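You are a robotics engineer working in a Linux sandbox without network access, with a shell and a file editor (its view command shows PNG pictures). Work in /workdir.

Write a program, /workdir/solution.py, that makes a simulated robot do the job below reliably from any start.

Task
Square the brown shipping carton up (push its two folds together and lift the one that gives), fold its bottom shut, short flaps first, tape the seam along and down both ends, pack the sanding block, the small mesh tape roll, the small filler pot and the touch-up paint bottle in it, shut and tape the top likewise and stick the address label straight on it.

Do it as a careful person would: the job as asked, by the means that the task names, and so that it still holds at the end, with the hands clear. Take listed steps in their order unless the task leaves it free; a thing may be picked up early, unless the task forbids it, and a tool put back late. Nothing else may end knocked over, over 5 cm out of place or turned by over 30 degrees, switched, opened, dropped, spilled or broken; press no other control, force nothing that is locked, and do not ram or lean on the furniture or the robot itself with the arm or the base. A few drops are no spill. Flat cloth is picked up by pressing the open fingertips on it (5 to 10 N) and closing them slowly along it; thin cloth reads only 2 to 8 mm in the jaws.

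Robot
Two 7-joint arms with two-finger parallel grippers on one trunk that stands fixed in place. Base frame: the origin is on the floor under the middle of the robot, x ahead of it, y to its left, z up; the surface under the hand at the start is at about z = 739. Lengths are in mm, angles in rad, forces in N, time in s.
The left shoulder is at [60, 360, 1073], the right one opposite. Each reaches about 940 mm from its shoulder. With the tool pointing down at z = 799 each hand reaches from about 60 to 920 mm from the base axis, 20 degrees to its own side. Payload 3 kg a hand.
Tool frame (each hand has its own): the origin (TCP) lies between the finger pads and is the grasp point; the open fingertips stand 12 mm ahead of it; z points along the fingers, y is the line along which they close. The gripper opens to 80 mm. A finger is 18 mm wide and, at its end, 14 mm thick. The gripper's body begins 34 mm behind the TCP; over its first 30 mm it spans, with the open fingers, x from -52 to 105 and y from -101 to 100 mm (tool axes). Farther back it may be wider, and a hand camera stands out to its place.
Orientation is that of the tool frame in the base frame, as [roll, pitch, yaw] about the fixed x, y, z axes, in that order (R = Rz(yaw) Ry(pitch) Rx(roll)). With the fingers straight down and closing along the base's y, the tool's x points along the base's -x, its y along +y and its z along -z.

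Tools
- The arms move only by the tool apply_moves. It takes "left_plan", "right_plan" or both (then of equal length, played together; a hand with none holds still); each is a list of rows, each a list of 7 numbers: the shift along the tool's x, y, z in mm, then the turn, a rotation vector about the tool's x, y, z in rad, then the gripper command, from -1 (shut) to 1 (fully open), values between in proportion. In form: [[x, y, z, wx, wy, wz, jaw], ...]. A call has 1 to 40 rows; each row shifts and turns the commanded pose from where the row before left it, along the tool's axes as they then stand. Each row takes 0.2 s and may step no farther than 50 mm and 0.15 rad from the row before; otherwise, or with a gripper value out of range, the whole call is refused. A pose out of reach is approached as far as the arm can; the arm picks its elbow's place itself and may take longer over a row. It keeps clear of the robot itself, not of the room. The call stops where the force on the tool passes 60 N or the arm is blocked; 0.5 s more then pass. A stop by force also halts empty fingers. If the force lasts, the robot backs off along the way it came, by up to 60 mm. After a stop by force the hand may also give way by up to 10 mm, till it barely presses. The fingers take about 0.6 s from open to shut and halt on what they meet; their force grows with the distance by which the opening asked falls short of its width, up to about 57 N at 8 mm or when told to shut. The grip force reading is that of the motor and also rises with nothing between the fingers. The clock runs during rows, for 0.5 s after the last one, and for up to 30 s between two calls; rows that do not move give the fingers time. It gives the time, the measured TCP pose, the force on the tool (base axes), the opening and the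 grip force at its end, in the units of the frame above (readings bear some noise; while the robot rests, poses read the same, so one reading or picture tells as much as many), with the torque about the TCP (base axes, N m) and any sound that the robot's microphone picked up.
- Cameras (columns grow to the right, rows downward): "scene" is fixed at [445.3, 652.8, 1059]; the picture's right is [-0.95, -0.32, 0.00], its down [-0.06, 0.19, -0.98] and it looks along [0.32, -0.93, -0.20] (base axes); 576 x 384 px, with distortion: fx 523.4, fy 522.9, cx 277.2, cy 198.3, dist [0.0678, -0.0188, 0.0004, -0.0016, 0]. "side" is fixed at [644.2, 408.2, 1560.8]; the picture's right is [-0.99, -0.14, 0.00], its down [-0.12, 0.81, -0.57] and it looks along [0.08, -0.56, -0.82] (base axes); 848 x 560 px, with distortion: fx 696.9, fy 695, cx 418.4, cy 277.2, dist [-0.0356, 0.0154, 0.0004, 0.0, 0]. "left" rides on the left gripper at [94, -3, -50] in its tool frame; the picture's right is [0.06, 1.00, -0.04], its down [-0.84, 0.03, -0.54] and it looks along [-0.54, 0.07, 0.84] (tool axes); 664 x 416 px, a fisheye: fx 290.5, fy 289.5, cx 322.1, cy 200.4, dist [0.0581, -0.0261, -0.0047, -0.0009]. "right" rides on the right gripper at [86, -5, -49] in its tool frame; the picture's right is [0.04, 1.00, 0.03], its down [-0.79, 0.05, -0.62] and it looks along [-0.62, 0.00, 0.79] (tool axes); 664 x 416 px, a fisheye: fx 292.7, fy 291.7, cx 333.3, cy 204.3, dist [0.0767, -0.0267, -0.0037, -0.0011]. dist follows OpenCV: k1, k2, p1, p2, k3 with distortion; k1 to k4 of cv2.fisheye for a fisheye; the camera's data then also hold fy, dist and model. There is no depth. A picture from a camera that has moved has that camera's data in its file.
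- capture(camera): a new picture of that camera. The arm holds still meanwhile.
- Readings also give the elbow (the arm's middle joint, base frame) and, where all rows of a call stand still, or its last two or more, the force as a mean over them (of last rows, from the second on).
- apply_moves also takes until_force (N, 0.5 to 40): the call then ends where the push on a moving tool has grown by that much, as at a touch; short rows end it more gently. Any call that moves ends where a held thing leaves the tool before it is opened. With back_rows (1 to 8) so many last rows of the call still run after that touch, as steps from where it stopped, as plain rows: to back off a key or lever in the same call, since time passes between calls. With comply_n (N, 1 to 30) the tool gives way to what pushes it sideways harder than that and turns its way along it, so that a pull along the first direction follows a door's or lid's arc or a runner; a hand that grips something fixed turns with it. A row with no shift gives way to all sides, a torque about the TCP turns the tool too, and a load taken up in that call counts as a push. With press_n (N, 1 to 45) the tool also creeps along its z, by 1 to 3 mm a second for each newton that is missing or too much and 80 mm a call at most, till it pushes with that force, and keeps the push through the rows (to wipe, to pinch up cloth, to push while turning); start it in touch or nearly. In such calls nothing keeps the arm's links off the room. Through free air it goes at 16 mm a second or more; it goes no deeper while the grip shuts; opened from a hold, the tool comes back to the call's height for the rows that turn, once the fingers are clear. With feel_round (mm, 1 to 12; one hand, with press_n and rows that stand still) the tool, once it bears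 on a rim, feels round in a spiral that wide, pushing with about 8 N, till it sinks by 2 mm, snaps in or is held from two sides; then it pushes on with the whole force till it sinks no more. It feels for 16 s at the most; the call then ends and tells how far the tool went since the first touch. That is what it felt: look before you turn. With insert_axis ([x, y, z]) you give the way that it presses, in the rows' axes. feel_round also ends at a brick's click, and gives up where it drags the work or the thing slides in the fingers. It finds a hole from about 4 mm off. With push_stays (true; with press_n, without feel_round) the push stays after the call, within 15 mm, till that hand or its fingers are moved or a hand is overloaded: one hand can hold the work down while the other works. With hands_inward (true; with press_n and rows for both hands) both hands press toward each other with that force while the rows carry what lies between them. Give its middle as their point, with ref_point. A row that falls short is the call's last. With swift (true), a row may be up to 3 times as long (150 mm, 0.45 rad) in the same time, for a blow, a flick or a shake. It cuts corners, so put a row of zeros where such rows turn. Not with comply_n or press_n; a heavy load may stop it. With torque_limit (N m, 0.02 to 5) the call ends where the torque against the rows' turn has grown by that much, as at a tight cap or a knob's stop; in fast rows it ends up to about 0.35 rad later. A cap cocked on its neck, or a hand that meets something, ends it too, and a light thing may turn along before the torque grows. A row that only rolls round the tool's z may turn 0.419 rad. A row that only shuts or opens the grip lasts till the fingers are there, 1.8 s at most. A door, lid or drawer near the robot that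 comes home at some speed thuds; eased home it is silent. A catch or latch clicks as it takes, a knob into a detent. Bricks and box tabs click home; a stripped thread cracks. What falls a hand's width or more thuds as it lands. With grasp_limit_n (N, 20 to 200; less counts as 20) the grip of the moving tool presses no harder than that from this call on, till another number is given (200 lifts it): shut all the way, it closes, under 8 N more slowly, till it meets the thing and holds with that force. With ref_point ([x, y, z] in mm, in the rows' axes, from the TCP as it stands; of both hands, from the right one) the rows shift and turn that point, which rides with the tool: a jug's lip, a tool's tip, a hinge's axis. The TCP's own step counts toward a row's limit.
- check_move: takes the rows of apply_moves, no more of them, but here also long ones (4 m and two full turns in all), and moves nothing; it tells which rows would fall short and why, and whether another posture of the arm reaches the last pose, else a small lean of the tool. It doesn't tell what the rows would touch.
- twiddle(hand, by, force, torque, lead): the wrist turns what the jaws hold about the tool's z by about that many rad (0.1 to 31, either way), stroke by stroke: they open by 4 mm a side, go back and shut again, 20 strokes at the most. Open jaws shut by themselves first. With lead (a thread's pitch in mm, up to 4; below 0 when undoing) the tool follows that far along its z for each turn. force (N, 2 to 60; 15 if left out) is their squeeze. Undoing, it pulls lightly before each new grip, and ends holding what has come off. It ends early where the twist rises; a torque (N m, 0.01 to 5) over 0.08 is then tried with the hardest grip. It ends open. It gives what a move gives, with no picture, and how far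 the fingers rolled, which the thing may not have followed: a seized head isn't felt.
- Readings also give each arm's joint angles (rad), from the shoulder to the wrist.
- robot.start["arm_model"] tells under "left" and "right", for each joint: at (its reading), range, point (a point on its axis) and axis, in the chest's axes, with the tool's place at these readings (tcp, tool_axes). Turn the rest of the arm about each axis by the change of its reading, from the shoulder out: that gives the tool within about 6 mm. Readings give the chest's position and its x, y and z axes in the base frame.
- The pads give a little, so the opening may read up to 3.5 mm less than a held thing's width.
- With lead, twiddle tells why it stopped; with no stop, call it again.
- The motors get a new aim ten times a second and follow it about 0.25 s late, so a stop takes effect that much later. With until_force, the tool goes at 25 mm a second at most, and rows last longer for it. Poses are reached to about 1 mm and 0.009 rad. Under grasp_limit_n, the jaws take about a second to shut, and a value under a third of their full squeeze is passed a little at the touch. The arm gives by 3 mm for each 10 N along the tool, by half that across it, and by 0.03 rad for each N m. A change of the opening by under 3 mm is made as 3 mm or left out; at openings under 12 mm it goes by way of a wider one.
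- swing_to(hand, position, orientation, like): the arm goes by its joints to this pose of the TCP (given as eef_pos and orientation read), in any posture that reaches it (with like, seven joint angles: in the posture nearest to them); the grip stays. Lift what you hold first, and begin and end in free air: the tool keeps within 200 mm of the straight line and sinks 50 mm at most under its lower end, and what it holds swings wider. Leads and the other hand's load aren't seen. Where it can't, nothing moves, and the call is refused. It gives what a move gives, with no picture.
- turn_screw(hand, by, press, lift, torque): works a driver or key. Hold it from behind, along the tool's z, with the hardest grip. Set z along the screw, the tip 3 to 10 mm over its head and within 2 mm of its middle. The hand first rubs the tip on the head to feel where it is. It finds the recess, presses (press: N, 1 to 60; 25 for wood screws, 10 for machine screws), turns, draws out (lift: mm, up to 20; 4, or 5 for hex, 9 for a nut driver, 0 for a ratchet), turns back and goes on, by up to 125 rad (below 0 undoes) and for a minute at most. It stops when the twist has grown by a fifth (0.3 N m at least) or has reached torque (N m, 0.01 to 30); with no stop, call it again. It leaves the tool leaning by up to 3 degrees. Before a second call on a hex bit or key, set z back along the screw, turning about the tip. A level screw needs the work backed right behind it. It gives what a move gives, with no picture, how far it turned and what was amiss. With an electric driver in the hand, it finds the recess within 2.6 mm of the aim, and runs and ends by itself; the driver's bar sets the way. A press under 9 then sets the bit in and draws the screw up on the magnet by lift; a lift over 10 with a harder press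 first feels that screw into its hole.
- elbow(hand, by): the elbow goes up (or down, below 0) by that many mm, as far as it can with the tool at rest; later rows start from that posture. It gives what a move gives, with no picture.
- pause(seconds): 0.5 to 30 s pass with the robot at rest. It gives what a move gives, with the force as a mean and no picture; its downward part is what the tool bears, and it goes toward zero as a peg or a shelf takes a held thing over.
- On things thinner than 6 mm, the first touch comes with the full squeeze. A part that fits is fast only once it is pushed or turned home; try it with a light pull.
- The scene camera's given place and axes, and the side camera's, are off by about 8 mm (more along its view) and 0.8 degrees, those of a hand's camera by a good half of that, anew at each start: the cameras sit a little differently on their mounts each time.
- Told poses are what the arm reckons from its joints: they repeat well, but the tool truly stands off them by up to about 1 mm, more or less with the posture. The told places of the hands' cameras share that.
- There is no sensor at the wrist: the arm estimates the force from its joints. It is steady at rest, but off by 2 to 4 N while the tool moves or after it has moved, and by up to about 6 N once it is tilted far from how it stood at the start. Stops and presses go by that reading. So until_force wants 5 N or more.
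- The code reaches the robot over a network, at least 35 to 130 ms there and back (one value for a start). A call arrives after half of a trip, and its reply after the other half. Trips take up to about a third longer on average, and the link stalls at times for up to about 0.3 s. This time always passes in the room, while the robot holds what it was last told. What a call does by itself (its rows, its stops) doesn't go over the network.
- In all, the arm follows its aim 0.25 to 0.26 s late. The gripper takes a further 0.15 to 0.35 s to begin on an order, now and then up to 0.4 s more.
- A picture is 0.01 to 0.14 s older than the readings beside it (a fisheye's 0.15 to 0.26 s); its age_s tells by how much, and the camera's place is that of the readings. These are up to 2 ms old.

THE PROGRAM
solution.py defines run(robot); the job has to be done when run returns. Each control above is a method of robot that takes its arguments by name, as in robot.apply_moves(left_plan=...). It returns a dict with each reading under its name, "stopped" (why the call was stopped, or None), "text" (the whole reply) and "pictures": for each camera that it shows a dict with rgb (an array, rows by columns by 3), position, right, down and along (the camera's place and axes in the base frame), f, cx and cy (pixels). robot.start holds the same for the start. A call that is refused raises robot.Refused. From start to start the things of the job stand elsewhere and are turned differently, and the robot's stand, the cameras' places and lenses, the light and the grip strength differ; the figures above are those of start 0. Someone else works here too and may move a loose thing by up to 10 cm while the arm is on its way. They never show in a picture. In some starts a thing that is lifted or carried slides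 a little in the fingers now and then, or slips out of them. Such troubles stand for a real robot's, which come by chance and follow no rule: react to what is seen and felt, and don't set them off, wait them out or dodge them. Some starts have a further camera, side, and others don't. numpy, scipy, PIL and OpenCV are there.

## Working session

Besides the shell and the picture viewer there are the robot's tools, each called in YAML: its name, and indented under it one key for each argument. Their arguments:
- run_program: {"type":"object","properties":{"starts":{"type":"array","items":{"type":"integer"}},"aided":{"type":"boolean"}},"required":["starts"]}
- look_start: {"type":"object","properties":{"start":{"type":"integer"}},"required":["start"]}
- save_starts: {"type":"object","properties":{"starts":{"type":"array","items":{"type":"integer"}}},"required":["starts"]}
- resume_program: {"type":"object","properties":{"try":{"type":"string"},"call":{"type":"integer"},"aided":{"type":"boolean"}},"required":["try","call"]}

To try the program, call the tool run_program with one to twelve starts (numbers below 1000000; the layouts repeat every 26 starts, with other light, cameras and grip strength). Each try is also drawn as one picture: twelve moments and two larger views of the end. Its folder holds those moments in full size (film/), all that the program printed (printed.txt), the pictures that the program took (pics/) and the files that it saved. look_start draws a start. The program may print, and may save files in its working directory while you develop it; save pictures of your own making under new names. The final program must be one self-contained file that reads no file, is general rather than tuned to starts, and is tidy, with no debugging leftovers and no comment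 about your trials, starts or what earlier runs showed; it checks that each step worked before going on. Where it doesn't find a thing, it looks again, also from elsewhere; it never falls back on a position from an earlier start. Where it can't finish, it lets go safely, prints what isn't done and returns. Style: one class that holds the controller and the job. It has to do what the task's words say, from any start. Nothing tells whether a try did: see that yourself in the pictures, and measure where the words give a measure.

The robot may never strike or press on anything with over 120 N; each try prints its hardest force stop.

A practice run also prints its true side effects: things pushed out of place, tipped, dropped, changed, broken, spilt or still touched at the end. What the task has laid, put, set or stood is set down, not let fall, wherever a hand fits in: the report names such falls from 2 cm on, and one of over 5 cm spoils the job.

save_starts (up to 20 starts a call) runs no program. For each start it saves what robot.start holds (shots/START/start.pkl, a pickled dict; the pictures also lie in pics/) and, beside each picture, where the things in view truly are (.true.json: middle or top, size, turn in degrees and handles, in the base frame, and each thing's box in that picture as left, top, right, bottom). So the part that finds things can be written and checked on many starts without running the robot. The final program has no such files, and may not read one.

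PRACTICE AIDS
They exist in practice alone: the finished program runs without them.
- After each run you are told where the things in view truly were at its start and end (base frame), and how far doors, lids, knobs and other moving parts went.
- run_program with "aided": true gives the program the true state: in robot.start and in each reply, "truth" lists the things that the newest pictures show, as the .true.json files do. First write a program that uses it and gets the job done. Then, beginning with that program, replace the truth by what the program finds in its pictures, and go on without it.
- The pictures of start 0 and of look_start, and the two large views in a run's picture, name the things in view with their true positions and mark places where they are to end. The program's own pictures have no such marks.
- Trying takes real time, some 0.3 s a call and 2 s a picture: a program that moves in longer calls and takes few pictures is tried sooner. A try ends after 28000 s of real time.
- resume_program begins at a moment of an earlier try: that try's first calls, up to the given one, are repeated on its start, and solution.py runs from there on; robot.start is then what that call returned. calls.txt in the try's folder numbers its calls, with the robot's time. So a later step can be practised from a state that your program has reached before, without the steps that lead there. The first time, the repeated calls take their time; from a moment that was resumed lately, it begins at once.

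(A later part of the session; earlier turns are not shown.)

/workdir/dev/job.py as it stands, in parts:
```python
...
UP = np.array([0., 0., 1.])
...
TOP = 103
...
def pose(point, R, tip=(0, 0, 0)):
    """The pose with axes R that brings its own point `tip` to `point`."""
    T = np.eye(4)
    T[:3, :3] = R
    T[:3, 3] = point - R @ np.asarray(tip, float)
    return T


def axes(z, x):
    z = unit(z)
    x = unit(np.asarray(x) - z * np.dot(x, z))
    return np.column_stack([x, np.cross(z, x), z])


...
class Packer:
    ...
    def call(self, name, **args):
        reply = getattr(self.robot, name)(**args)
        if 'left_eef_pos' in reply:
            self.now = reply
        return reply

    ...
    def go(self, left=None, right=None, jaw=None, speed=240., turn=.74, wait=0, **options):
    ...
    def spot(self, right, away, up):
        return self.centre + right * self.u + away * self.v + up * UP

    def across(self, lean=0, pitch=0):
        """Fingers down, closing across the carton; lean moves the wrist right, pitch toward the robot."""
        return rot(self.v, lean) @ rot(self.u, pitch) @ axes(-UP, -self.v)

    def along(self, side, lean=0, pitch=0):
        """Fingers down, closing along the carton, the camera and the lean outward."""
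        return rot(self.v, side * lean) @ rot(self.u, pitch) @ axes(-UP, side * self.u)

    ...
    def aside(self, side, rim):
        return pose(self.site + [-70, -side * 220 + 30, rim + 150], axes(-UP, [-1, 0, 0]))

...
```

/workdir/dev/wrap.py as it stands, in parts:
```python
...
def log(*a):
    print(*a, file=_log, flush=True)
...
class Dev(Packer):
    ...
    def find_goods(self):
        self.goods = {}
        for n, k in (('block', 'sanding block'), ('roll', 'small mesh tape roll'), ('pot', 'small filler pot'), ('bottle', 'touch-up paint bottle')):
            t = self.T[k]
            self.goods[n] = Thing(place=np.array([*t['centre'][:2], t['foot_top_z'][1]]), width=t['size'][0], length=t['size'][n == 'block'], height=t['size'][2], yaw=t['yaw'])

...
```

```bash
cd /workdir && cat dev/job.py
```

```text
import numpy as np
import cv2
from types import SimpleNamespace as Thing
from scipy.spatial.transform import Rotation

UP = np.array([0., 0., 1.])
HANDS = ('left', 'right')
SHOULDER = np.array([60., 360.])
WORK_YAW = -10
TOP = 103


def unit(v):
    v = np.asarray(v, float)
    return v / np.linalg.norm(v)


def sin(deg):
    return np.sin(np.radians(deg))


def cos(deg):
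    return np.cos(np.radians(deg))


def rot(axis, deg):
    return Rotation.from_rotvec(unit(axis) * np.radians(deg)).as_matrix()


def pose(point, R, tip=(0, 0, 0)):
    """The pose with axes R that brings its own point `tip` to `point`."""
    T = np.eye(4)
    T[:3, :3] = R
    T[:3, 3] = point - R @ np.asarray(tip, float)
    return T


def axes(z, x):
    z = unit(z)
    x = unit(np.asarray(x) - z * np.dot(x, z))
    return np.column_stack([x, np.cross(z, x), z])


def between(A, B, s):
    w = Rotation.from_matrix(A[:3, :3].T @ B[:3, :3]).as_rotvec()
    return pose(A[:3, 3] * (1 - s) + B[:3, 3] * s, A[:3, :3] @ Rotation.from_rotvec(w * s).as_matrix())


def shifted(T, by):
    return pose(T[:3, 3] + by, T[:3, :3])


def apart(A, B):
    return np.linalg.norm(A[:3, 3] - B[:3, 3]), Rotation.from_matrix(A[:3, :3].T @ B[:3, :3]).magnitude()


class Trouble(Exception):
    pass


class Packer:
    STEPS = ['survey', 'make_room', 'square', 'brace', 'steer', 'stand', 'short_bottom', 'long_bottom', 'fetch_gun', 'shut_bottom', 'tape_bottom', 'return_gun', 'turn_over', 'pack', 'short_top', 'long_top', 'fetch_again', 'shut_top', 'tape_top', 'return_again', 'label']

    def __init__(self, robot):
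        self.robot = robot
        self.now = robot.start
        self.jaw = {h: 80. for h in HANDS}
        self.aim = {h: self.at(h) for h in HANDS}
        self.home = dict(self.aim)
        self.unsure = {h: False for h in HANDS}
        self.model = robot.start.get('arm_model')

    # ---- moving

    def call(self, name, **args):
        reply = getattr(self.robot, name)(**args)
        if 'left_eef_pos' in reply:
            self.now = reply
        return reply

    def at(self, hand):
        return pose(np.array(self.now[hand + '_eef_pos']), Rotation.from_euler('xyz', self.now[hand + '_orientation']).as_matrix())

    def force(self, hand):
        return np.array(self.now[hand + '_contact_force'])

    def gap(self, hand):
        return self.now[hand + '_finger_gap']

    def give(self, hand):
        return (self.at(hand) - self.aim[hand])[:3, 3]

    def go(self, left=None, right=None, jaw=None, speed=240., turn=.74, wait=0, **options):
        ways = {h: p if isinstance(p, list) else [p] for h, p in zip(HANDS, (left, right)) if p is not None}
        for h in jaw or {}:
            self.jaw[h] = jaw[h]
            ways.setdefault(h, [self.aim[h]])
        count = max(map(len, ways.values()))
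        track = {h: [self.aim[h]] for h in ways}
        for i in range(count):
            legs = {h: (track[h][-1], way[min(i, len(way) - 1)]) for h, way in ways.items()}
            far, angle = np.max([apart(*leg) for leg in legs.values()], axis=0)
            n = max(1, int(np.ceil(max(far / speed, angle / turn) * 5 - 1e-6)))
            for h, leg in legs.items():
                track[h] += [between(*leg, (k + 1) / n) for k in range(n)]
        rows = {}
        for h, way in track.items():
            way += way[-1:] * wait
            steps = [np.linalg.inv(A) @ B for A, B in zip(way, way[1:])]
            rows[h] = [[*map(float, D[:3, 3]), *map(float, Rotation.from_matrix(D[:3, :3]).as_rotvec()), self.jaw[h] / 40 - 1] for D in steps]
        for first in range(0, len(rows[h]), 40):
            stopped = self.call('apply_moves', **{h + '_plan': rows[h][first:first + 40] for h in rows}, **options)['stopped']
            if stopped:
                break
        for h, way in track.items():
            load = np.linalg.norm(self.force(h))
            cut_short = bool(stopped) or h + ' hand out of reach' in self.now['text'] or apart(self.at(h), way[-1])[0] > 5 + load
            self.aim[h] = self.at(h) if cut_short or self.unsure[h] and load < 4 else way[-1]
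            self.unsure[h] = cut_short or self.unsure[h] and (load >= 4 or apart(way[0], way[-1])[0] < 15)
        return stopped

    def swing(self, hand, T):
        model = self.model[hand]
        away = T[:2, 3] - model['point'][0][:2]
        like = [float(np.arctan2(away[1], away[0]) * np.sign(model['axis'][0][2])), .2, 0, 2, 0, 1, 0]
        self.call('swing_to', hand=hand, position=T[:3, 3].tolist(), orientation=Rotation.from_matrix(T[:3, :3]).as_euler('xyz').tolist(), like=like)
        self.aim[hand] = T

    # ---- the carton's frame

    def place(self, centre, yaw):
        self.centre, self.yaw = np.array([centre[0], centre[1], self.table]), yaw
        self.v = np.array([cos(yaw), sin(yaw), 0])
        self.u = np.cross(self.v, UP)

    def spot(self, right, away, up):
        return self.centre + right * self.u + away * self.v + up * UP

    def across(self, lean=0, pitch=0):
        """Fingers down, closing across the carton; lean moves the wrist right, pitch toward the robot."""
        return rot(self.v, lean) @ rot(self.u, pitch) @ axes(-UP, -self.v)

    def along(self, side, lean=0, pitch=0):
        """Fingers down, closing along the carton, the camera and the lean outward."""
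        return rot(self.v, side * lean) @ rot(self.u, pitch) @ axes(-UP, side * self.u)

    # ---- the job

    def gun_outline(self):
        """Discs (place, radius) that cover the lying tape gun."""
        middle, nose = self.gun
        discs = [(x, -17, 12) for x in range(-140, -20, 20)] + [(37, 9, 54), (100, -30, 25), (142, -50, 13), (132, -25, 8)]
        return [(middle + x * nose + y * np.cross(UP, nose), r) for x, y, r in discs]

    def make_room(self):
        """Slides the blank to where both hands get at its folds, if they don't where it lies."""
        right, away, hook = np.meshgrid(np.arange(-20, 61, 5), np.arange(-100, 1, 5), np.arange(-40, 41, 5))

        def crowding(discs, us, vs, margin):
            total = 0
            for place, r in discs:
                a, b = (place - self.centre) @ self.u - right, (place - self.centre) @ self.v - away
                total = total + np.maximum(margin + r - np.hypot(a - np.clip(a, *us), b - np.clip(b, *vs)), 0)
            return total
        middle = self.centre + right[..., None] * self.u + away[..., None] * self.v
        wrist = middle - 200 * self.u + (hook[..., None] - 72) * self.v
        tall = [(g.place, g.width / 2) for name, g in self.goods.items() if name != 'block']
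        cost = (crowding(tall, (-280, -200), (hook - 45, hook + 15), 8) + crowding(self.gun_outline(), (0, 205), (-136, 136), 5)
                + crowding(self.gun_outline(), (200, 232), (hook / 3 - 42, hook / 3 + 42), 5) + .5 * np.maximum(-.4 * away - right, 0)
                + np.maximum(np.linalg.norm(wrist[..., :2] - SHOULDER, axis=-1) - 765, 0) + 2 * np.maximum(85 - (middle - self.edge) @ self.inward, 0)
                + .05 * np.hypot(right, away) + 2 * (np.hypot(right, away) > 0) + .02 * abs(hook + 15))
        right, away, self.hook = (float(a.flat[cost.argmin()]) for a in (right, away, hook))
        self.choose_site()
        if right or away:
            def finger(a, b, up):
                return pose(self.spot(a, b, up), self.across(), (0, 0, 12))
            self.go(right=[finger(0, 0, 100), finger(0, 0, 25)], jaw={'right': 80})
            self.go(right=[finger(0, 0, 8), finger(right, away, 8), finger(right, away, 25)], speed=50)
            self.go(right=finger(100, 0, 200))
            self.find_blank()

    def square(self):
        def lifter(a, up, lean):
            return pose(self.spot(205 + a, self.hook, up), self.across(-lean, 20), (8, 40, 12))

        def stop(a, up, lean):
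            return pose(self.spot(205 + a, self.hook / 3, up), self.along(1, lean), (-9, 0, 12))

        def arc(t):
            slide = -np.interp(t, [15, 25, 40], [0, 55, 120])
            k = np.interp(t, [13, 25, 45], [8, 4, 3])
            lean = np.interp(t, [15, 35, 45, 68], [-18, -6, 3, 22])
            return (lifter(slide - 170 - (240 - k) * cos(t), 4 + (240 - k) * sin(t), np.interp(t, [13, 40], [7, 20])),
                    stop(slide + 4 * sin(t) - k * cos(t) + (2 if lean < -10 else 0), 1.5 + 18 * max(0, sin(lean)), lean))
        self.go([lifter(-410, 120, 7), lifter(-417, 15, 7), lifter(-417, 2.5, 7)], [stop(12, 120, -18), stop(10, 10, -18), stop(10, 1, -18)], jaw={'right': 50})
        for s, lift in ((4, 0), (5, 10), (7, 55), (10, 55), (12, 55)):
            self.go(lifter(-410 + s, 2.5 + lift, 7), stop(-s + 3, 1, -18), speed=40)
        self.go(*map(list, zip(*[arc(t) for t in range(15, 86, 5)])), speed=80)
        self.place(self.spot(205 - 227, 0, 0), self.yaw)

    def brace(self):
        def presser(a, up):
            return pose(self.spot(a, 5, up), self.along(1, 40), (9, 0, 12))

        def folder(t, off=0):
            r = 50
            return pose(self.spot(-5, -46 - r * cos(t) - (2 + off) * sin(t), 246 - r * sin(t) + (2 + off) * cos(t)), self.along(-1, 0, 40), (0, -40, 12))
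        R = self.aim['right']
        self.go(right=[shifted(R, 20 * self.u + 20 * UP), shifted(R, 50 * self.u + 120 * UP), presser(130, 275), presser(68, 275)])
        self.go(right=presser(68, 248 - 7), speed=60)
        L = self.aim['left']
        self.go(left=[shifted(L, 25 * UP), shifted(L, 50 * UP - 60 * self.v), shifted(folder(0, 40), -60 * self.u), folder(0, 20)])
        self.go(left=[folder(t) for t in range(0, 101, 10)], speed=80)
        self.go(left=[folder(t, 10) for t in range(100, 19, -20)] + [folder(0, 40), self.aside(-1, 186)])
        self.go(right=[presser(50, 247), presser(50, 280), presser(170, 280)], speed=150)

    def tip(self, depth, height, grip, roll, slant):
        """Takes the carton between both hands and gives it a quarter turn, its near side going up."""
        def clamp(side, out, turned, lift=0):
            turn = rot(self.u, -turned)
            middle = self.spot(0, 0, (height * cos(turned) + depth * sin(turned)) / 2 + lift)
            R = rot(self.u, -turned - roll) @ axes(self.v * sin(slant) - side * self.u * cos(slant), -self.v)
            return pose(middle + turn @ (side * (89 + out) * self.u + grip[0] * self.v + grip[1] * UP), R, (9, 0, 12))
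        self.both(lambda s: [clamp(s, 70, 90 - roll, 120), clamp(s, 60, 0, 45), clamp(s, 40, 0)], jaw={'left': 0, 'right': 80})
        self.both(lambda s: clamp(s, -8, 0), speed=60)
        self.both(lambda s: clamp(s, -8, 0, 25))
        self.place(self.site, WORK_YAW)
        self.both(lambda s: [clamp(s, -8, t, 25) for t in range(0, 91, 15)])
        self.both(lambda s: [clamp(s, -8, 90, -2), clamp(s, 25, 90)], speed=60)
        self.both(lambda s: [clamp(s, 60, 90, 30), clamp(s, 70, 90 - roll, 170)])

    def both(self, way, **options):
        return self.go(way(-1), way(1), **options)

    def choose_site(self):
        """A place that both arms reach well, within the blank's own outline or well clear of the goods."""
        turn = abs(self.yaw - WORK_YAW)
        room = 190 - 89 * cos(turn) - 124 * sin(turn)
        spots = np.array([self.spot(a, b, 0) for a in np.arange(-200, room, 4) for b in range(-150, 1, 5)])
        stretch = np.linalg.norm(spots[:, :2] - SHOULDER, axis=1)
        gaps = {name: np.linalg.norm(np.maximum(abs((g.place - spots) @ rot(UP, WORK_YAW))[:, :2] - [130, 89], 0), axis=1) for name, g in self.goods.items()}
        crowded = np.maximum(np.minimum((self.centre - spots) @ self.u - room, 125 - np.min(list(gaps.values()), axis=0)), 110 - gaps['block'])
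        cost = (5 * np.maximum(95 - (spots - self.edge) @ self.inward, 0) + 5 * np.maximum(crowded, 0) + np.maximum(2 * (stretch - 762), .5 * (762 - stretch))
                + .5 * abs(645 - spots[:, 0]) + .1 * np.linalg.norm(spots - self.centre, axis=1))
        self.site = spots[cost.argmin()]

    def steer(self):
        def pinch(up):
            return pose(self.spot(87, -108, 234 + up), self.across())
        self.go(right=[pinch(70), pinch(0)], jaw={'right': 80})
        self.go(jaw={'right': 0}, wait=3)
        self.place(self.site, WORK_YAW)
        self.go(right=pinch(0), speed=80, turn=.4)
        self.go(jaw={'right': 60}, wait=2)
        self.go(right=pinch(70))

    def stand(self):
        self.tip(271, 248, (-9, 51), 0, 13)

    def aside(self, side, rim):
        return pose(self.site + [-70, -side * 220 + 30, rim + 150], axes(-UP, [-1, 0, 0]))

    def ready(self, rim):
        self.both(lambda s: self.aside(s, rim), jaw={'left': 80, 'right': 80})
        for hand in HANDS:
            q = self.now[hand + '_joint angles']
            if abs(q[2]) > .45 or abs(q[4]) > 1:
                self.swing(hand, self.aim[hand])

    def fold_short(self, rim, creased):
        def point(end, right, r, t, off):
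            return self.spot(right, end * (122 - r * sin(t) + (2 + off) * cos(t)), rim - 4.5 + r * cos(t) + (2 + off) * sin(t))

        def near(t, off=0):
            r, edge = (77, 54) if t < 60 else (63, 40)
            return pose(point(-1, -30, r, t, off), rot(UP, -15) @ self.along(-1, 5, 30), (0, edge, 12))

        def far(t, off=0):
            return pose(point(1, 45, 78, t, off), self.along(1, 3, np.interp(t, [30, 80], [12, 0])), (0, -40, 12))

        def pin(t, off=0):
            return pose(point(1, 45, 55, t, off), self.along(1, 5), (0, 12, 12))
        self.ready(rim)
        self.locate()
        if creased:
            self.go([shifted(near(0, 50), 60 * UP - 60 * self.u), near(0, 30)], [shifted(pin(45, 15), 50 * UP), pin(45, 15)], jaw={'right': 0})
            self.go(right=[pin(t) for t in range(50, 91, 10)] + [pin(90, -5)], speed=80)
            self.locate()
            self.go(left=[near(t) for t in range(0, 91, 10)] + [near(90, -2)], speed=80)
            self.go(right=[pin(60, 5), shifted(pin(45, 15), 25 * UP)])
            self.go(right=[shifted(far(35), 20 * UP)], jaw={'right': 80}, wait=2)
        else:
            self.go([shifted(near(0, 50), 60 * UP - 60 * self.u), near(0, 20)], [shifted(far(0, 20), 50 * UP), far(0, 20)])
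            self.go([near(t) for t in range(0, 41, 10)], [far(t) for t in range(0, 41, 10)], speed=80)
            self.go(left=[near(t) for t in range(50, 91, 10)] + [near(90, -2)], speed=80)
        self.go(right=[far(t) for t in range(40, 91, 10)] + [far(90, -2)], speed=80)
        self.go(left=[shifted(near(90, 10), -8 * self.v), shifted(near(90, 30), -70 * self.v), pose(self.spot(-70, -160, rim + 125), self.along(-1, 10))])

    def fold_long(self, rim):
        def side_flap(s, t, off=0):
            r, edge = (79, -9) if t < 60 else (61, 9)
            return pose(self.spot(s * (87 - r * sin(t) + (2 + off) * cos(t)), 0, rim + r * cos(t) + (2 + off) * sin(t)), self.along(s, 30), (edge, 0, 12))

        def fold(s):
            return [side_flap(s, t, -3) for t in range(0, 91, 10)]
        self.locate()
        self.go(left=[shifted(side_flap(-1, 0, 50), 40 * UP - 100 * self.v), side_flap(-1, 0, 30)])
        self.go(left=fold(-1), speed=80)
        self.go(right=[shifted(self.aim['right'], 110 * UP), shifted(side_flap(1, 0, 40), 60 * UP), side_flap(1, 0, 25)])
        self.go(right=fold(1), speed=80)
        self.both(lambda s: [side_flap(s, t, 3) for t in (80, 60, 40, 20)] + [shifted(side_flap(s, 0, 40), 80 * UP)])

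    def short_bottom(self):
        self.fold_short(186, True)

    def long_bottom(self):
        self.fold_long(186)

    def gun_pose(self, away, up, steep, right=0):
        """The right hand's pose that has the gun's roller there, its nose so many degrees down."""
        R = rot(self.u, -steep) @ axes(-self.u, -self.v)
        return pose(self.spot(right, away, up), R, self.roller)

    def fetch_gun(self):
        middle, nose = self.find_gun()
        grip = pose(middle - 42 * nose - 17 * np.cross(UP, nose), axes(-UP, -nose))
        self.gun_rest, self.roller = grip, np.array([-184., -33.5, 0])
        self.go(right=[pose(self.spot(220, -100, 330), self.across(25)), shifted(grip, 200 * UP), shifted(grip, 50 * UP)], jaw={'right': 55})
        self.go(right=grip, speed=100)
        self.go(jaw={'right': 0}, wait=3)
        self.go(right=shifted(grip, 30 * UP), speed=80)
        self.go(right=shifted(grip, 250 * UP))

    def shut(self, rim):
        def presser(up):
            return pose(self.spot(0, 10, rim + up), rot(UP, -35) @ self.across(0, 22), (9, 0, 12))
        self.locate()
        self.go(left=[pose(self.spot(-170, -60, rim + 150), self.across(-25)), presser(110)], jaw={'left': 80})
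        self.go(left=presser(50), speed=100)
        self.go(left=presser(20), speed=60)
        self.go(left=presser(-5), speed=60)

    def tape(self, rim):
        def steady(up):
            return pose(self.spot(-60, 0, rim + up), self.along(-1, 25), (9, 0, 12))
        self.locate()
        self.go(right=[self.gun_pose(120, rim + 100, 45, 150), self.gun_pose(160, rim + 60, 80), self.gun_pose(152, rim - 52, 80)])
        way = [self.gun_pose(128, rim - 52, 80), self.gun_pose(130, rim - 5, 80)]
        way += [self.gun_pose(124 + 8 * cos(t), rim + 2 + 8 * sin(t), 80) for t in (0, 30, 60, 90)]
        self.go(right=way + [self.gun_pose(80, rim + 11, 80)], speed=50)
        self.go(left=[shifted(self.aim['left'], 20 * UP), shifted(steady(20), -60 * self.u)])
        self.go(right=[self.gun_pose(30, rim + 11, 70), self.gun_pose(-70, rim + 10, 42)], speed=80)
        self.go(left=steady(20))
        self.go(left=steady(-5), speed=60)
        way = [self.gun_pose(-124 - 10 * sin(t), rim + 2 + 8 * cos(t), 36) for t in (0, 30, 60, 90)]
        self.go(right=way + [self.gun_pose(-125, rim - 10, 36), self.gun_pose(-125, rim - 50, 36)], speed=50)
        for steep in range(49, 62, 3):
            self.go(right=[self.gun_pose(-127, rim - 50, t) for t in range(steep - 10 * (steep == 49), steep + 1, 5)], speed=80)
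            if 'snap' in self.now['text']:
                break
        self.go(right=self.gun_pose(-160, rim - 40, steep), speed=80)
        self.go([steady(30), shifted(steady(120), -150 * self.u)], [self.gun_pose(-150, rim + 40, 55, 100), self.gun_pose(0, rim + 100, 20, 250)])

    def return_gun(self):
        self.go(right=[shifted(self.gun_rest, 200 * UP), shifted(self.gun_rest, 25 * UP)])
        self.go(right=self.gun_rest, speed=50)
        self.go(jaw={'right': 55}, wait=3)
        self.go(right=shifted(self.gun_rest, 250 * UP))

    def turn_over(self):
        self.ready(186)
        self.locate()
        self.tip(248, 188, (-52, 58), 60, 4)
        self.tip(188, 248, (-22, 51), 0, 14)

    def shut_bottom(self):
        self.shut(186)

    def tape_bottom(self):
        self.tape(186)

    def short_top(self):
        self.fold_short(TOP, False)

    def long_top(self):
        self.fold_long(TOP)

    def shut_top(self):
        self.shut(TOP)

    def tape_top(self):
        self.tape(TOP)

    def fetch_again(self):
        self.fetch_gun()

    def return_again(self):
        self.return_gun()

    def clearance(self, T, jaw, things):
        """How far the hand at this pose keeps from these upright things."""
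        parts = [(x, s * (jaw / 2 + y), z) for x in (-10, 0, 10) for s in (-1, 1) for y, z in ((0, 12), (14, 12), (21, -6), (26, -20))]
        parts += [(s * x, y, z) for s in (-1, 1) for y in range(-100, 101, 20) for x, z in ((21, -34), (32, -55), (32, -100))]
        parts += [(x, y, z) for x in (-52, 75, 108) for y in (-16, 16) for z in (-43, -85)]
        points = np.array(parts) @ T[:3, :3].T + T[:3, 3]
        least = 99
        for thing in things:
            p = (points - thing.place) @ rot(UP, thing.yaw)
            radius = thing.width / 2 * (thing.width == thing.length)
            d = abs(p[:, :2]) - [thing.width / 2 - radius, thing.length / 2 - radius]
            beside = np.linalg.norm(np.maximum(d, 0), axis=1) + np.minimum(d.max(axis=1), 0) - radius
            least = min(least, np.maximum(beside, p[:, 2]).min())
        return least

    def plan_grip(self, name):
        thing = self.goods[name]
        others = [g for g in self.goods.values() if g is not thing] + [Thing(place=self.spot(0, 0, 190), width=248, length=178, yaw=self.yaw)]
        away = np.r_[thing.place[:2] - SHOULDER, 0]
        lean = rot(np.cross(away, UP), np.interp(np.linalg.norm(away), [780, 880], [0, 28]))
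        turns = np.arange(-120, 91, 5) if name != 'block' else (thing.yaw - self.yaw + 90) % 180 - np.array([90, 270])
        grips = [(pose(thing.place - (3 if name == 'roll' else 7) * UP, lean @ rot(UP, t) @ self.along(-1)), t) for t in turns if t >= -120]
        return min(grips, key=lambda g: abs(g[1]) - 10 * min(self.clearance(g[0], thing.width + 14, others), 12))[0]

    def pick(self, name):
        grip = self.plan_grip(name)
        width = self.goods[name].width
        above = shifted(grip, (self.table + 270 - grip[2, 3]) * UP - 20 * unit(np.r_[grip[:2, 3] - SHOULDER, 0]))
        self.go(left=[above, shifted(grip, 60 * UP)], jaw={'left': min(width + 14, 80)})
        self.go(left=grip, speed=80)
        self.go(jaw={'left': 0}, wait=2, grasp_limit_n=20)
        self.go(left=shifted(grip, 70 * UP), speed=100)
        self.go(left=above)
        del self.goods[name]
        return width, grip[2, 3] - self.table - 6

    def inside(self, up, tilt=0):
        """The left hand's pose in the carton; a tilt takes its fingers toward an end."""
        return pose(self.spot(27, np.interp(tilt, [-22, -8, 8, 22], [-36, -21, 21, 36]), up), self.along(-1, 0, tilt))

    def pack(self):
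        self.ready(186)
        for name, tilt in (('pot', 8), ('bottle', -12), ('roll', 0), ('block', 0)):
            floor = 7 if tilt else 4 if name == 'roll' else 4 + height
            height = self.goods[name].height
            width, hang = self.pick(name)
            self.go(left=self.inside(270))
            self.locate()
            self.go(left=[self.inside(135), self.inside(120, tilt), self.inside(floor + hang + 12, tilt)], speed=120)
            self.go(left=self.inside(floor + hang - 6, tilt), until_force=6)
            self.go(jaw={'left': width + 8}, wait=2)
            self.go(left=self.inside(100, tilt), speed=120)
            if tilt:
                behind, ahead, spread = (-14, 5, 2 * (86 - width)) if tilt > 0 else (9, 0, 80)
                self.go(left=self.inside(100, behind), jaw={'left': 0}, wait=3)
                self.go(left=[self.inside(58, behind), self.inside(55, ahead)], speed=50, turn=.25)
                self.go(jaw={'left': spread}, wait=1)
                self.go(jaw={'left': 40}, wait=1)
            self.go(left=[self.inside(110), self.inside(270)])
```

```bash
cd /workdir && cat dev/wrap.py dev/extra.py mk.py last.sh show.sh pics.sh dev/cam.py
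```

```text
# ======== dev wrapper
import pickle, base64, sys, traceback
_log = open('log.txt', 'w')
np.set_printoptions(precision=1, suppress=True, linewidth=200)
def log(*a):
    print(*a, file=_log, flush=True)
def ints(x): return ','.join('%d' % round(float(a)) for a in x)

STRICT = True
KNOWN = ('C', 'label feeder', 'sanding', 'small', 'touch-up', 'address label', 'red tape gun')
class Dev(Packer):
    def __init__(self, robot):
        super().__init__(robot)
        self.n, self.T, self.heard = 0, {}, ''
        if STATE: self.__dict__.update(pickle.loads(base64.b64decode(STATE)))
        self.take(robot.start)

    def take(self, r):
        for t in r.get('truth') or []:
            t['n'] = self.n
            self.T[t['name'].replace('brown shipping carton', 'C')] = t

    def call(self, name, **a):
        r = super().call(name, **a)
        self.n += 1
        self.take(r)
        if name == 'swing_to': self.line('swing', r['stopped'])
        for s in r['text'].split('\n'):
            if s.strip() and not s.startswith(('left', 'right', 'chest', 'time_s', 'scene', 'side', 'stops so far', 'picture', 'taken', 'stopped in', 'hardest')): self.heard += ' [' + s[:130] + ']'
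        return r

    def F(self): return np.array([self.u, self.v, UP]) if hasattr(self, 'u') else np.eye(3)

    def true(self):
        s = []; T = {k: t for k, t in self.T.items() if t['n'] == self.n}
        if not hasattr(self, 'u'): return ''
        for a, b in (('C', 'C back wall'), ('C left wall', 'C right wall')):
            if a in T and b in T:
                s.append('c=' + ints(self.F() @ ((np.array(T[a]['centre']) + T[b]['centre']) / 2 - self.centre))); break
        else:
            if 'C' in T: s.append('w=' + ints(self.F() @ (np.array(T['C']['centre']) - self.centre)))
        if 'C' in T: s.append('y%d' % ((T['C']['yaw'] - self.yaw + 45) % 90 - 45) + (' tilt%d' % T['C']['tilt']) * (T['C']['tilt'] != 90))
        for k in ('C left wall', 'C right wall', 'C back wall'):
            if k in T: s.append('th%d' % round(180 - T[k]['now'] if 'back' in k else T[k]['now'])); break
        for e in ('bottom', 'top'):
            now = np.array([self.T[k]['now'] if k in self.T else 0 for k in ('C %s %s flap' % (w, e) for w in ('left', 'right', 'front', 'back'))])
            if abs(now - self.__dict__.setdefault('was', {}).get(e, 0)).max() > 2.5: s.append(e[0] + ':' + ints(now)); self.was[e] = now
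        if 'red tape gun' in T and self.jaw['right'] == 0:
            H = self.at('right'); s.append('gun ' + ints(H[:3, :3].T @ (T['red tape gun']['centre'] - H[:3, 3])))
            s.append('roller ' + ints(self.F() @ (H[:3, 3] + H[:3, :3] @ self.roller - self.centre)))
        for k in ('small filler pot', 'touch-up paint bottle', 'small mesh tape roll', 'sanding block', 'address label'):
            if k in T:
                now = (ints(self.F() @ (np.array(T[k]['centre']) - self.centre)), T[k]['tilt']); was = self.__dict__.setdefault('was', {}).get(k)
                if was is not None and np.linalg.norm(np.subtract(was, T[k]['centre'])) > 1.5: s.append('%s %s t%d' % (k.split()[-1], *now) + ' y%d' % (T[k]['yaw'] - self.yaw + 90) * ('label' in k))
                self.was[k] = T[k]['centre']
        for k, t in T.items():
            if not k.startswith(KNOWN): s.append(str({a: b for a, b in t.items() if a not in ('box', 'n')}))
        return ' '.join(s) if T else ''

    def line(self, tag, stopped, extra=''):
        F = self.F()
        log(self.n, tag, 'L', ints(F @ self.force('left')), 'R', ints(F @ self.force('right')), '|', self.true(), extra, (stopped or '')[15:75], self.heard); self.heard = ''

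    def go(self, left=None, right=None, **k):
        s = super().go(left, right, **k)
        extra = ''
        for h, p in zip(HANDS, (left, right)):
            if p is not None:
                p = p[-1] if isinstance(p, list) else p
                far, ang = apart(self.at(h), p)
                if (far > 12 or ang > .07) and 'until_force' not in k: extra += ' MISS %s %s %.2f q %s' % (h, ints(self.F() @ (self.at(h) - p)[:3, 3]), ang, np.array(self.now[h + '_joint angles']))
        if extra: extra += '\n      ' + ' '.join(x for x in self.now['text'].split('\n') if not x.startswith(('left_', 'right_', 'chest', 'time_s')))[:330]
        f = sys._getframe(1)
        while f.f_code.co_name in ('both', '<lambda>', 'move'): f = f.f_back
        self.line('%s:%d' % (f.f_code.co_name, f.f_lineno), s, extra)
        if STRICT and (extra or (s and 'limit' in s)): raise Trouble('strict')
        return s

    def survey(self):
        C = self.T['C']
        self.table = C['foot_top_z'][0] + .5
        self.place(C['centre'], C['yaw'] + 90)
        self.place(self.spot(85, 0, 0), self.yaw)
        _, _, x, a = min([(686.0, -156.0, 515, -8), (629.0, -192.0, 490, -9), (666.0, -182.0, 535, -3), (718.0, 0.0, 550, -5), (688.0, -111.0, 540, 0), (705.0, -73.0, 540, -5), (676.0, -104.0, 520, -5), (716.0, -37.0, 580, 5), (670.0, -77.0, 505, -5), (683.0, -114.0, 510, -8), (698.0, -13.0, 540, -3), (745.0, -183.0, 548, -5), (686.0, 55.0, 545, 0)], key=lambda e: np.hypot(e[0] - C['centre'][0], e[1] - C['centre'][1]))
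        self.go(right=pose(self.spot(300, 0, 300), self.across()))
        self.edge, self.inward = np.array([x, -150, 0]), np.array([cos(a), sin(a), 0])
        self.find_goods()
        self.gun = self.find_gun()

    def find_goods(self):
        self.goods = {}
        for n, k in (('block', 'sanding block'), ('roll', 'small mesh tape roll'), ('pot', 'small filler pot'), ('bottle', 'touch-up paint bottle')):
            t = self.T[k]
            self.goods[n] = Thing(place=np.array([*t['centre'][:2], t['foot_top_z'][1]]), width=t['size'][0], length=t['size'][n == 'block'], height=t['size'][2], yaw=t['yaw'])

    def find_blank(self):
        C = self.T['C']
        self.place(C['centre'], C['yaw'] + 90)
        self.place(self.spot(85, 0, 0), self.yaw)

    def locate(self):
        T = {k: t for k, t in self.T.items() if t['n'] == self.n}
        yaw = self.yaw + (T['C']['yaw'] - self.yaw + 45) % 90 - 45
        for a, b in (('C', 'C back wall'), ('C left wall', 'C right wall')):
            if a in T and b in T:
                return self.place((np.array(T[a]['centre']) + T[b]['centre']) / 2, yaw)
        raise Trouble('no truth')

    def find_gun(self):
        g = self.T['red tape gun']
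        return np.array(g['centre']), np.array([cos(g['yaw']), sin(g['yaw']), 0])
#EXTRA

def run(robot):
    d = Dev(robot)
    for s in STEPS:
        log('==', s, 't=%d' % d.now['time_s'])
        try:
            getattr(d, s)()
        except Trouble as e:
            log('TROUBLE', e); break
        except Exception:
            log('\n'.join(x[:160] for x in traceback.format_exc().split('\n') if '^^' not in x and '~~' not in x and 'robot_link' not in x)[-700:]); break
        pickle.dump({k: v for k, v in d.__dict__.items() if k not in ('robot', 'now')}, open('after_%s.pkl' % s, 'wb'))

    def x0(self):
        self.find_goods()
#!/usr/bin/env python3
"""mk.py RUN|- FIRST LAST [extra steps]: builds solution.py for steps FIRST..LAST, resuming from RUN's state before FIRST"""
import sys, re, glob, pickle, base64, os
job = open('/workdir/dev/job.py').read(); wrap = open('/workdir/dev/wrap.py').read()
steps = eval(re.search(r'STEPS = (\[.*?\])', job, re.S).group(1))
run, first, last = sys.argv[1:4]
if first.startswith('+'): i = steps.index(first[1:]) + 1
else: i = steps.index(first)
todo = (steps[i:steps.index(last) + 1] if last in steps else [last]) + sys.argv[4:]
todo = os.environ.get('PRE', '').split() + todo
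state = ''
if run != '-':
    d = glob.glob('/workdir/runs/%03d_%s' % (int(run.split(':')[0]), 'start' + run.split(':')[1] if ':' in run else '*'))[0]
    raw = open(glob.glob(d + '/**/after_%s.pkl' % os.environ.get('AFTER', steps[i - 1]), recursive=True)[0], 'rb').read()
    state = base64.b64encode(raw).decode()
    print('resume', os.path.basename(d), 'call', pickle.loads(raw)['n'])
extra = open('/workdir/dev/extra.py').read() if os.path.exists('/workdir/dev/extra.py') else ''
open('/workdir/solution.py', 'w').write(job + wrap.replace('#EXTRA', extra) + '\nSTEPS = %r\nSTATE = %r\n' % (todo, state))
compile(open('/workdir/solution.py').read(), 's', 'exec')
#!/bin/bash
# prints the newest run folder
ls -d /workdir/runs/* | sort -V | tail -${1:-1}
#!/bin/bash
# show.sh [N newest runs] [pattern to start at] : logs, and film strips to /tmp/m.png
DS=$(/workdir/last.sh ${1:-1})
for D in $DS; do echo "## $(basename $D)"; sed -n "/${2:-.}/,\$p" $D/log.txt | cut -c1-210 | sed 's/  */ /g; s/\[heard: rip[, rip]*\]/rip/g'; done
python3 - $DS <<'P'
import sys
from PIL import Image
ims=[Image.open(d+'/film.png').crop((0,0,1280,600)) for d in sys.argv[1:]]
M=Image.new('RGB',(1280,600*len(ims)))
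for i,m in enumerate(ims): M.paste(m,(0,600*i))
M.save('/tmp/m.png')
P
#!/bin/bash
# montage of the last N pictures of the newest run
python3 /workdir/montage.py /tmp/m.png ${2:-2} ${3:-600} $(ls $(/workdir/last.sh)/pics/*.png | tail -$1)
import numpy as np, cv2, json, glob, pickle
def project(P, X):
    X = np.asarray(X, float) - P['position']
    x, y, z = X @ np.array(P['right']), X @ np.array(P['down']), X @ np.array(P['along'])
    k = P['dist']
    if P['model'] == 'fisheye':
        r = np.hypot(x, y) + 1e-9
        t = np.arctan2(r, z)
        d = t * (1 + k[0] * t**2 + k[1] * t**4 + k[2] * t**6 + k[3] * t**8)
        d = np.where(t < 1.12, d, 50)
        a, b = d * x / r, d * y / r
    else:
        z = np.maximum(z, 1e-3)
        x, y = x / z, y / z
        r2 = x * x + y * y
        g = np.where(r2 < 1.2, 1 + k[0] * r2 + k[1] * r2**2 + k[4] * r2**3, 50)
        a = x * g + 2 * k[2] * x * y + k[3] * (r2 + 2 * x * x)
        b = y * g + k[2] * (r2 + 2 * y * y) + 2 * k[3] * x * y
    return np.stack([P['f'] * a + P['cx'], P['fy'] * b + P['cy']], -1)
def load(f):
    P = json.load(open(f.replace('.png', '.json')))
    P['rgb'] = cv2.imread(f)[:, :, ::-1].copy()
    for k in ('position', 'right', 'down', 'along'): P[k] = np.array(P[k])
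    return P
def plane(P, o, ex, ey, w, h, s=1.):
    """picture on plane: centre o, columns along ex, rows along ey, w x h mm, s px/mm"""
    a = (np.arange(int(w * s)) + .5) / s - w / 2; b = (np.arange(int(h * s)) + .5) / s - h / 2
    X = np.array(o, float) + a[None, :, None] * np.array(ex) + b[:, None, None] * np.array(ey)
    uv = project(P, X).astype(np.float32)
    return cv2.remap(P['rgb'], uv[..., 0], uv[..., 1], cv2.INTER_CUBIC)
def truth(s):
    T = {}
    for f in glob.glob(f'/workdir/shots/{s}/pics/*.true.json'):
        for t in json.load(open(f))['things']: T[t['name'].replace('brown shipping carton', 'C')] = t
    return T
def grid(im, s, step=20, col=(0, 255, 255)):
    im = im.copy(); h, w = im.shape[:2]
    o = im.copy()
    for k in range(-50, 50):
        x = int(w / 2 + k * step * s); y = int(h / 2 + k * step * s)
        if 0 <= x < w: cv2.line(o, (x, 0), (x, h), col, 1)
        if 0 <= y < h: cv2.line(o, (0, y), (w, y), col, 1)
    im = cv2.addWeighted(im, .75, o, .25, 0)
    for k in range(-50, 50):
        x = int(w / 2 + k * step * s); y = int(h / 2 + k * step * s)
        if 0 <= x < w: cv2.putText(im, str(k * step), (x + 1, 10), 0, .35, (255, 255, 255))
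        if 0 <= y < h: cv2.putText(im, str(k * step), (0, y - 1), 0, .35, (255, 255, 255))
    return im
def save(f, im): cv2.imwrite(f, im[:, :, ::-1] if im.ndim == 3 else im)
def tile(ims, cols):
    h = max(i.shape[0] for i in ims); w = max(i.shape[1] for i in ims)
    M = np.zeros((h * ((len(ims) + cols - 1) // cols), w * cols, 3), np.uint8)
    for k, i in enumerate(ims):
        if i.ndim == 2: i = np.dstack([i] * 3)
        M[k // cols * h:k // cols * h + i.shape[0], k % cols * w:k % cols * w + i.shape[1]] = i
    return M
```

```bash
cd /workdir && D=$(ls -d runs/048*); ls $D $D/film; cat $D/log.txt | cut -c1-200 | tail -32; ls $D/pics | tail -8; cat dev/dry.py | head -120
```

```text
runs/048_start11:
after_fetch_again.pkl
after_long_top.pkl
after_pack.pkl
after_return_again.pkl
after_short_top.pkl
after_shut_top.pkl
after_tape_top.pkl
after_x0.pkl
calls.txt
film
film.png
log.txt
printed.txt
solution.py

runs/048_start11/film:
00_193s.png
01_205s.png
02_216s.png
03_242s.png
04_256s.png
05_271s.png
06_287s.png
07_305s.png
08_323s.png
09_359s.png
10_380s.png
11_381s.png
144 fold_long:307 L 1,1,1 R -1,0,4 | c=0,0,52 y0 th88   
145 fold_long:308 L 1,1,6 R 3,-1,4 | c=1,-1,52 y0 th88 t:90,90,90,0 bottle 26,-85,40 t0   
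146 fold_long:309 L 1,-1,8 R -1,0,-1 | c=1,-1,52 y0 th88   
147 fold_long:310 L -2,-1,7 R -2,0,4 | c=0,-1,52 y0 th88 t:90,90,90,90 pot 27,88,34 t0   
148 fold_long:311 L 2,2,2 R 1,-1,-1 | c=0,-1,52 y0 th88 t:89,89,51,44   
== fetch_again t=324
149 fetch_gun:328 L 1,1,2 R 0,0,-3 | c=0,-1,52 y0 th88   
150 fetch_gun:329 L 0,1,1 R -1,0,0 | c=0,-1,52 y0 th88   
151 fetch_gun:330 L 1,1,1 R -1,1,-1 | c=0,-1,52 y0 th88 gun -42,18,1 roller 525,206,30   
152 fetch_gun:331 L 1,1,1 R -1,-1,-5 | c=0,-1,52 y0 th88 gun -42,17,1 roller 525,205,59   
153 fetch_gun:332 L 1,2,2 R -1,-1,-6 | c=0,-1,52 y0 th88 gun -42,18,1 roller 525,207,280   
== shut_top t=336
154 shut:338 L 1,0,0 R -2,-1,-5 | c=0,0,52 y0 th88 gun -41,18,1 roller 525,207,280   
155 shut:339 L 1,1,1 R -1,-1,-5 | c=0,0,52 y0 th88 t:89,89,51,48 gun -42,17,0 roller 525,207,280   
156 shut:340 L -1,-2,8 R -1,-1,-5 | c=0,0,52 y0 th88 t:89,89,66,67 gun -42,17,0 roller 525,207,280   
157 shut:341 L -1,1,11 R -1,-1,-5 | c=0,0,52 y0 th88 t:90,90,90,90 gun -42,18,0 roller 525,207,280   
== tape_top t=343
158 tape:347 L -2,0,11 R -2,1,-4 | c=0,0,52 y0 th88 gun -41,18,1 roller 1,152,51   
159 tape:350 L -1,0,10 R 0,4,2 | c=0,-1,52 y0 th88 gun -41,17,1 roller 2,80,115    [heard: rip, snap, rip, rip]
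160 tape:351 L 1,-1,2 R 0,4,4 | c=0,-1,52 y0 th88 gun -41,17,1 roller 2,80,115   
161 tape:352 L 1,1,0 R -1,0,2 | c=0,-1,52 y0 th88 gun -41,18,1 roller 2,-68,115    [heard: rip, rip, rip]
162 tape:353 L 1,1,1 R -1,-1,1 | c=0,-1,52 y0 th88 gun -41,18,1 roller 2,-68,115   
163 tape:354 L -2,-5,15 R -1,0,0 | c=0,-1,52 y0 th88 gun -41,18,2 roller 3,-68,115   
164 tape:356 L 2,4,12 R -1,-5,-2 | c=-1,3,52 y1 th88 gun -41,17,1 roller 2,-132,47 pot 26,92,34 t0 bottle 24,-81,40 t0 roll 23,-2,26 t0 block 25,4,60 t0    [heard: rip, rip, snap, rip]
165 tape:358 L 2,5,11 R 1,-5,-1 | c=-1,3,52 y1 th88 gun -41,17,1 roller 2,-134,49    [heard: snap]
166 tape:361 L 1,3,11 R -1,1,-3 | c=-1,2,52 y1 th88 gun -42,17,2 roller 3,-161,62   
167 tape:362 L 1,-1,0 R 1,1,-3 | c=0,2,52 y1 th88 gun -42,17,2 roller 251,0,203   
== return_again t=372
168 return_gun:365 L 1,2,1 R -1,-1,-4 | c=0,2,52 y1 th88 gun -42,18,1 roller 526,206,55   
169 return_gun:366 L 0,2,0 R 0,1,-2 | c=0,2,52 y1 th88 gun -42,17,1 roller 527,208,30   
170 return_gun:367 L 0,2,0 R 1,0,-1 | c=0,2,52 y1 th88   
171 return_gun:368 L 1,1,1 R 0,-1,-2 | c=0,2,52 y1 th88   
"""dry.py FIRST LAST starts...: kinematic dry run; prints reach misses, arm clearance, joint margins"""
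import sys; sys.path.insert(0,'/workdir/dev')
import numpy as np, pickle, importlib
import kin, body, cam
import job
from job import *
RAD=np.array([60,60,48,55,50,48,34,20,10])
GUN={1:(560,-600,60),2:(704,-545,-19),3:(700,-400,0),4:(800,-500,25),5:(700,-470,20),6:(700,-500,0),7:(790,-480,70),11:(650,-580,-35),12:(780,-340,-10)}
EDGE = {0: (515, -8), 1: (490, -9), 2: (535, -3), 3: (550, -5), 4: (540, 0), 5: (540, -5), 6: (520, -5), 7: (580, 5), 8: (505, -5), 9: (510, -8), 10: (540, -3), 11: (548, -5), 12: (545, 0)}
class Dry(Packer):
    def __init__(self,s):
        S=pickle.load(open(f'/workdir/shots/{s}/start.pkl','rb'))
        self.T=cam.truth(s); self.s=s
        self.q={h:np.array(S[h+'_joint angles']) for h in HANDS}
        self.aim={h:kin.ARM[h].fk(self.q[h])[0] for h in HANDS}; self.home=dict(self.aim); self.model=S['arm_model']
        self.jaw={h:80 for h in HANDS}; self.now={'text':'rip snap'}; self.out={}; self.quiet=True
    def at(self,h): return self.aim[h]
    unsure={'left':0,'right':0}
    def force(self,h): return np.zeros(3)
    def gap(self,h): return 55
    def note(self,k,val,worse):
        f=sys._getframe(2)
        while f.f_code.co_name in ('both','<lambda>','go','call','swing','move','rest'): f=f.f_back
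        key=('%s:%d'%(f.f_code.co_name,f.f_lineno),k)
        self.out[key]=worse(self.out.get(key,val),val)
    def call(self,name,**a):
        if self.quiet: return {'stopped':None}
        if name=='swing_to':
            h=a['hand']; T=pose(np.array(a['position']),Rotation.from_euler('xyz',a['orientation']).as_matrix())
            self.q[h],e,_=kin.ARM[h].follow([T],np.array(a['like']))[0]
            if e>4: self.note(h[0]+'swing',e,max)
        if name=='apply_moves':
            plans={h:a[h+'_plan'] for h in HANDS if h+'_plan' in a}
            if not hasattr(self,'cur'): self.cur=dict(self.aim)
            for i in range(len(list(plans.values())[0])):
                for h,p in plans.items():
                    r=p[i]; self.cur[h]=self.cur[h]@pose(np.array(r[:3]),Rotation.from_rotvec(r[3:6]).as_matrix())
                    q,e=kin.ARM[h].ik(self.cur[h],self.q[h],8)
                    if e>3: q,e=kin.ARM[h].ik(self.cur[h],q,20)
                    self.q[h]=q
                    if e>4: self.note(h[0]+'MISS',e,max)
                    if q[3]<.75: self.note(h[0]+'q4',100*q[3],min)
                    if q[5]<-.1: self.note(h[0]+'q6',100*q[5],min)
                D=body.dists(self.q['left'],self.q['right'],self.jaw)-RAD[:,None]-RAD[None]
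                if D.min()<15: k=D.argmin(); self.note(body.NAMES[k//9]+'-'+body.NAMES[k%9],D.min(),min)
        return {'stopped':None}
    def go(self,*a,**k):
        self.cur=dict(self.aim); self.at=lambda h:self.want.get(h,self.aim[h])
        P=dict(zip(HANDS,a)); P.update({h:k[h] for h in HANDS if h in k})
        self.want={h:(p[-1] if isinstance(p,list) else p) for h,p in P.items() if p is not None}
        self.last=self.aim['right'][:3,3]; r=Packer.go(self,*a,**k); self.now.update({h+'_joint angles':self.q[h] for h in HANDS}); return r
    def survey(self):
        C=self.T['C']; self.table=C['foot_top_z'][0]+.5
        self.place(C['centre'],C['yaw']+90); self.place(self.spot(85,0,0),self.yaw)
        x, a = EDGE[self.s]
        self.edge, self.inward = np.array([x, -150, 0]), np.array([cos(a), sin(a), 0])
        self.find_goods()
        self.gun = self.find_gun()

    def find_goods(self):
        self.goods = {}
        for n, k in (('block', 'sanding block'), ('roll', 'small mesh tape roll'), ('pot', 'small filler pot'), ('bottle', 'touch-up paint bottle')):
            t = self.T[k]
            self.goods[n] = Thing(place=np.array([*t['centre'][:2], t['foot_top_z'][1]]), width=t['size'][0], length=t['size'][n == 'block'], height=t['size'][2], yaw=t['yaw'])
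    def find_blank(self): self.moved=self.aim['right'][:3,3]*0+self.last-self.centre; self.place(self.last,self.yaw)

    def locate(self,*a,**k): pass
    def find_gun(self):
        g=self.T.get('red tape gun') or {'centre':[*GUN[self.s][:2],self.table+29],'yaw':GUN[self.s][2]}
        return np.array(g['centre'],float),np.array([cos(g['yaw']),sin(g['yaw']),0])
def one(s):
    d=Dry(s); S=d.STEPS
    for k,n in enumerate(S[:S.index(sys.argv[2])+1]):
        if n==sys.argv[1]:
            d.quiet=False
            for h in HANDS: d.q[h]=kin.ARM[h].follow([d.aim[h]],d.q[h],10)[0][0]
        getattr(d,n)()
    by={}
    for (l,k),v in d.out.items(): by.setdefault(l,[]).append('%s %d'%(k,v))
    return '%2d %s '%(s,(*d.site[:2].round().tolist(),d.hook,*getattr(d,'moved',np.zeros(2))[:2].round().tolist()))+'; '.join(l+' '+','.join(v) for l,v in by.items())
if __name__=='__main__':
    from multiprocessing import Pool
    print('\n'.join(Pool(2).map(one,[int(a) for a in sys.argv[3:]] or range(13))))ls: cannot access 'runs/048_start11/pics': No such file or directory
```

View /workdir/runs/048_start11/film.png

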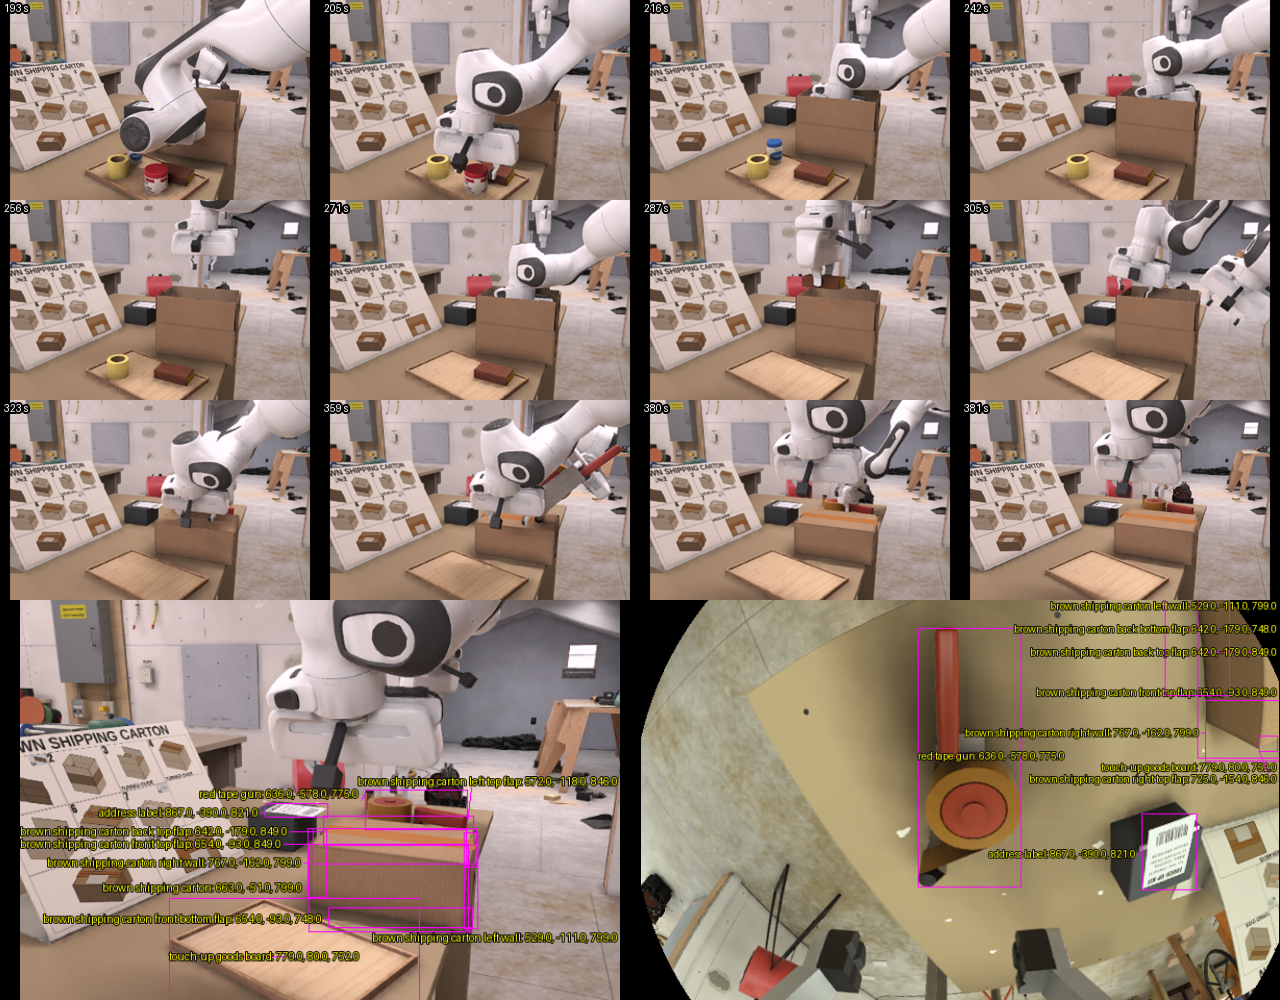

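```bash
cd /workdir && cat > dev/extra.py <<'E'

    def x0(self):
        self.find_goods()

    def cap(self, c):
        return self.call('capture', camera=c)

    def x1(self):
        self.go(left=pose(self.spot(0, -230, TOP + 50), self.across(0, 10)))
        self.cap('left')
        self.go(left=self.aside(-1, 186))
        self.go(right=[pose(self.spot(150, 60, 300), self.along(1)), pose(self.spot(0, 100, 230), axes(-UP, self.v + .6 * self.u))])
        self.cap('right')
        self.go(right=[pose(self.spot(0, 160, 190), axes(-UP, self.v + .6 * self.u))])
        self.cap('right')
        L = self.T['address label']; log(L, self.T['label feeder'])
        c = np.array(L['centre'])
        self.go(right=[pose(self.spot(150, 60, 300), self.along(1)), pose(c - 80 * self.v + 80 * UP, self.across())])
        self.cap('right')
E
./mk.py 48 +return_again x1
```

```text
resume 048_start11 call 171
```

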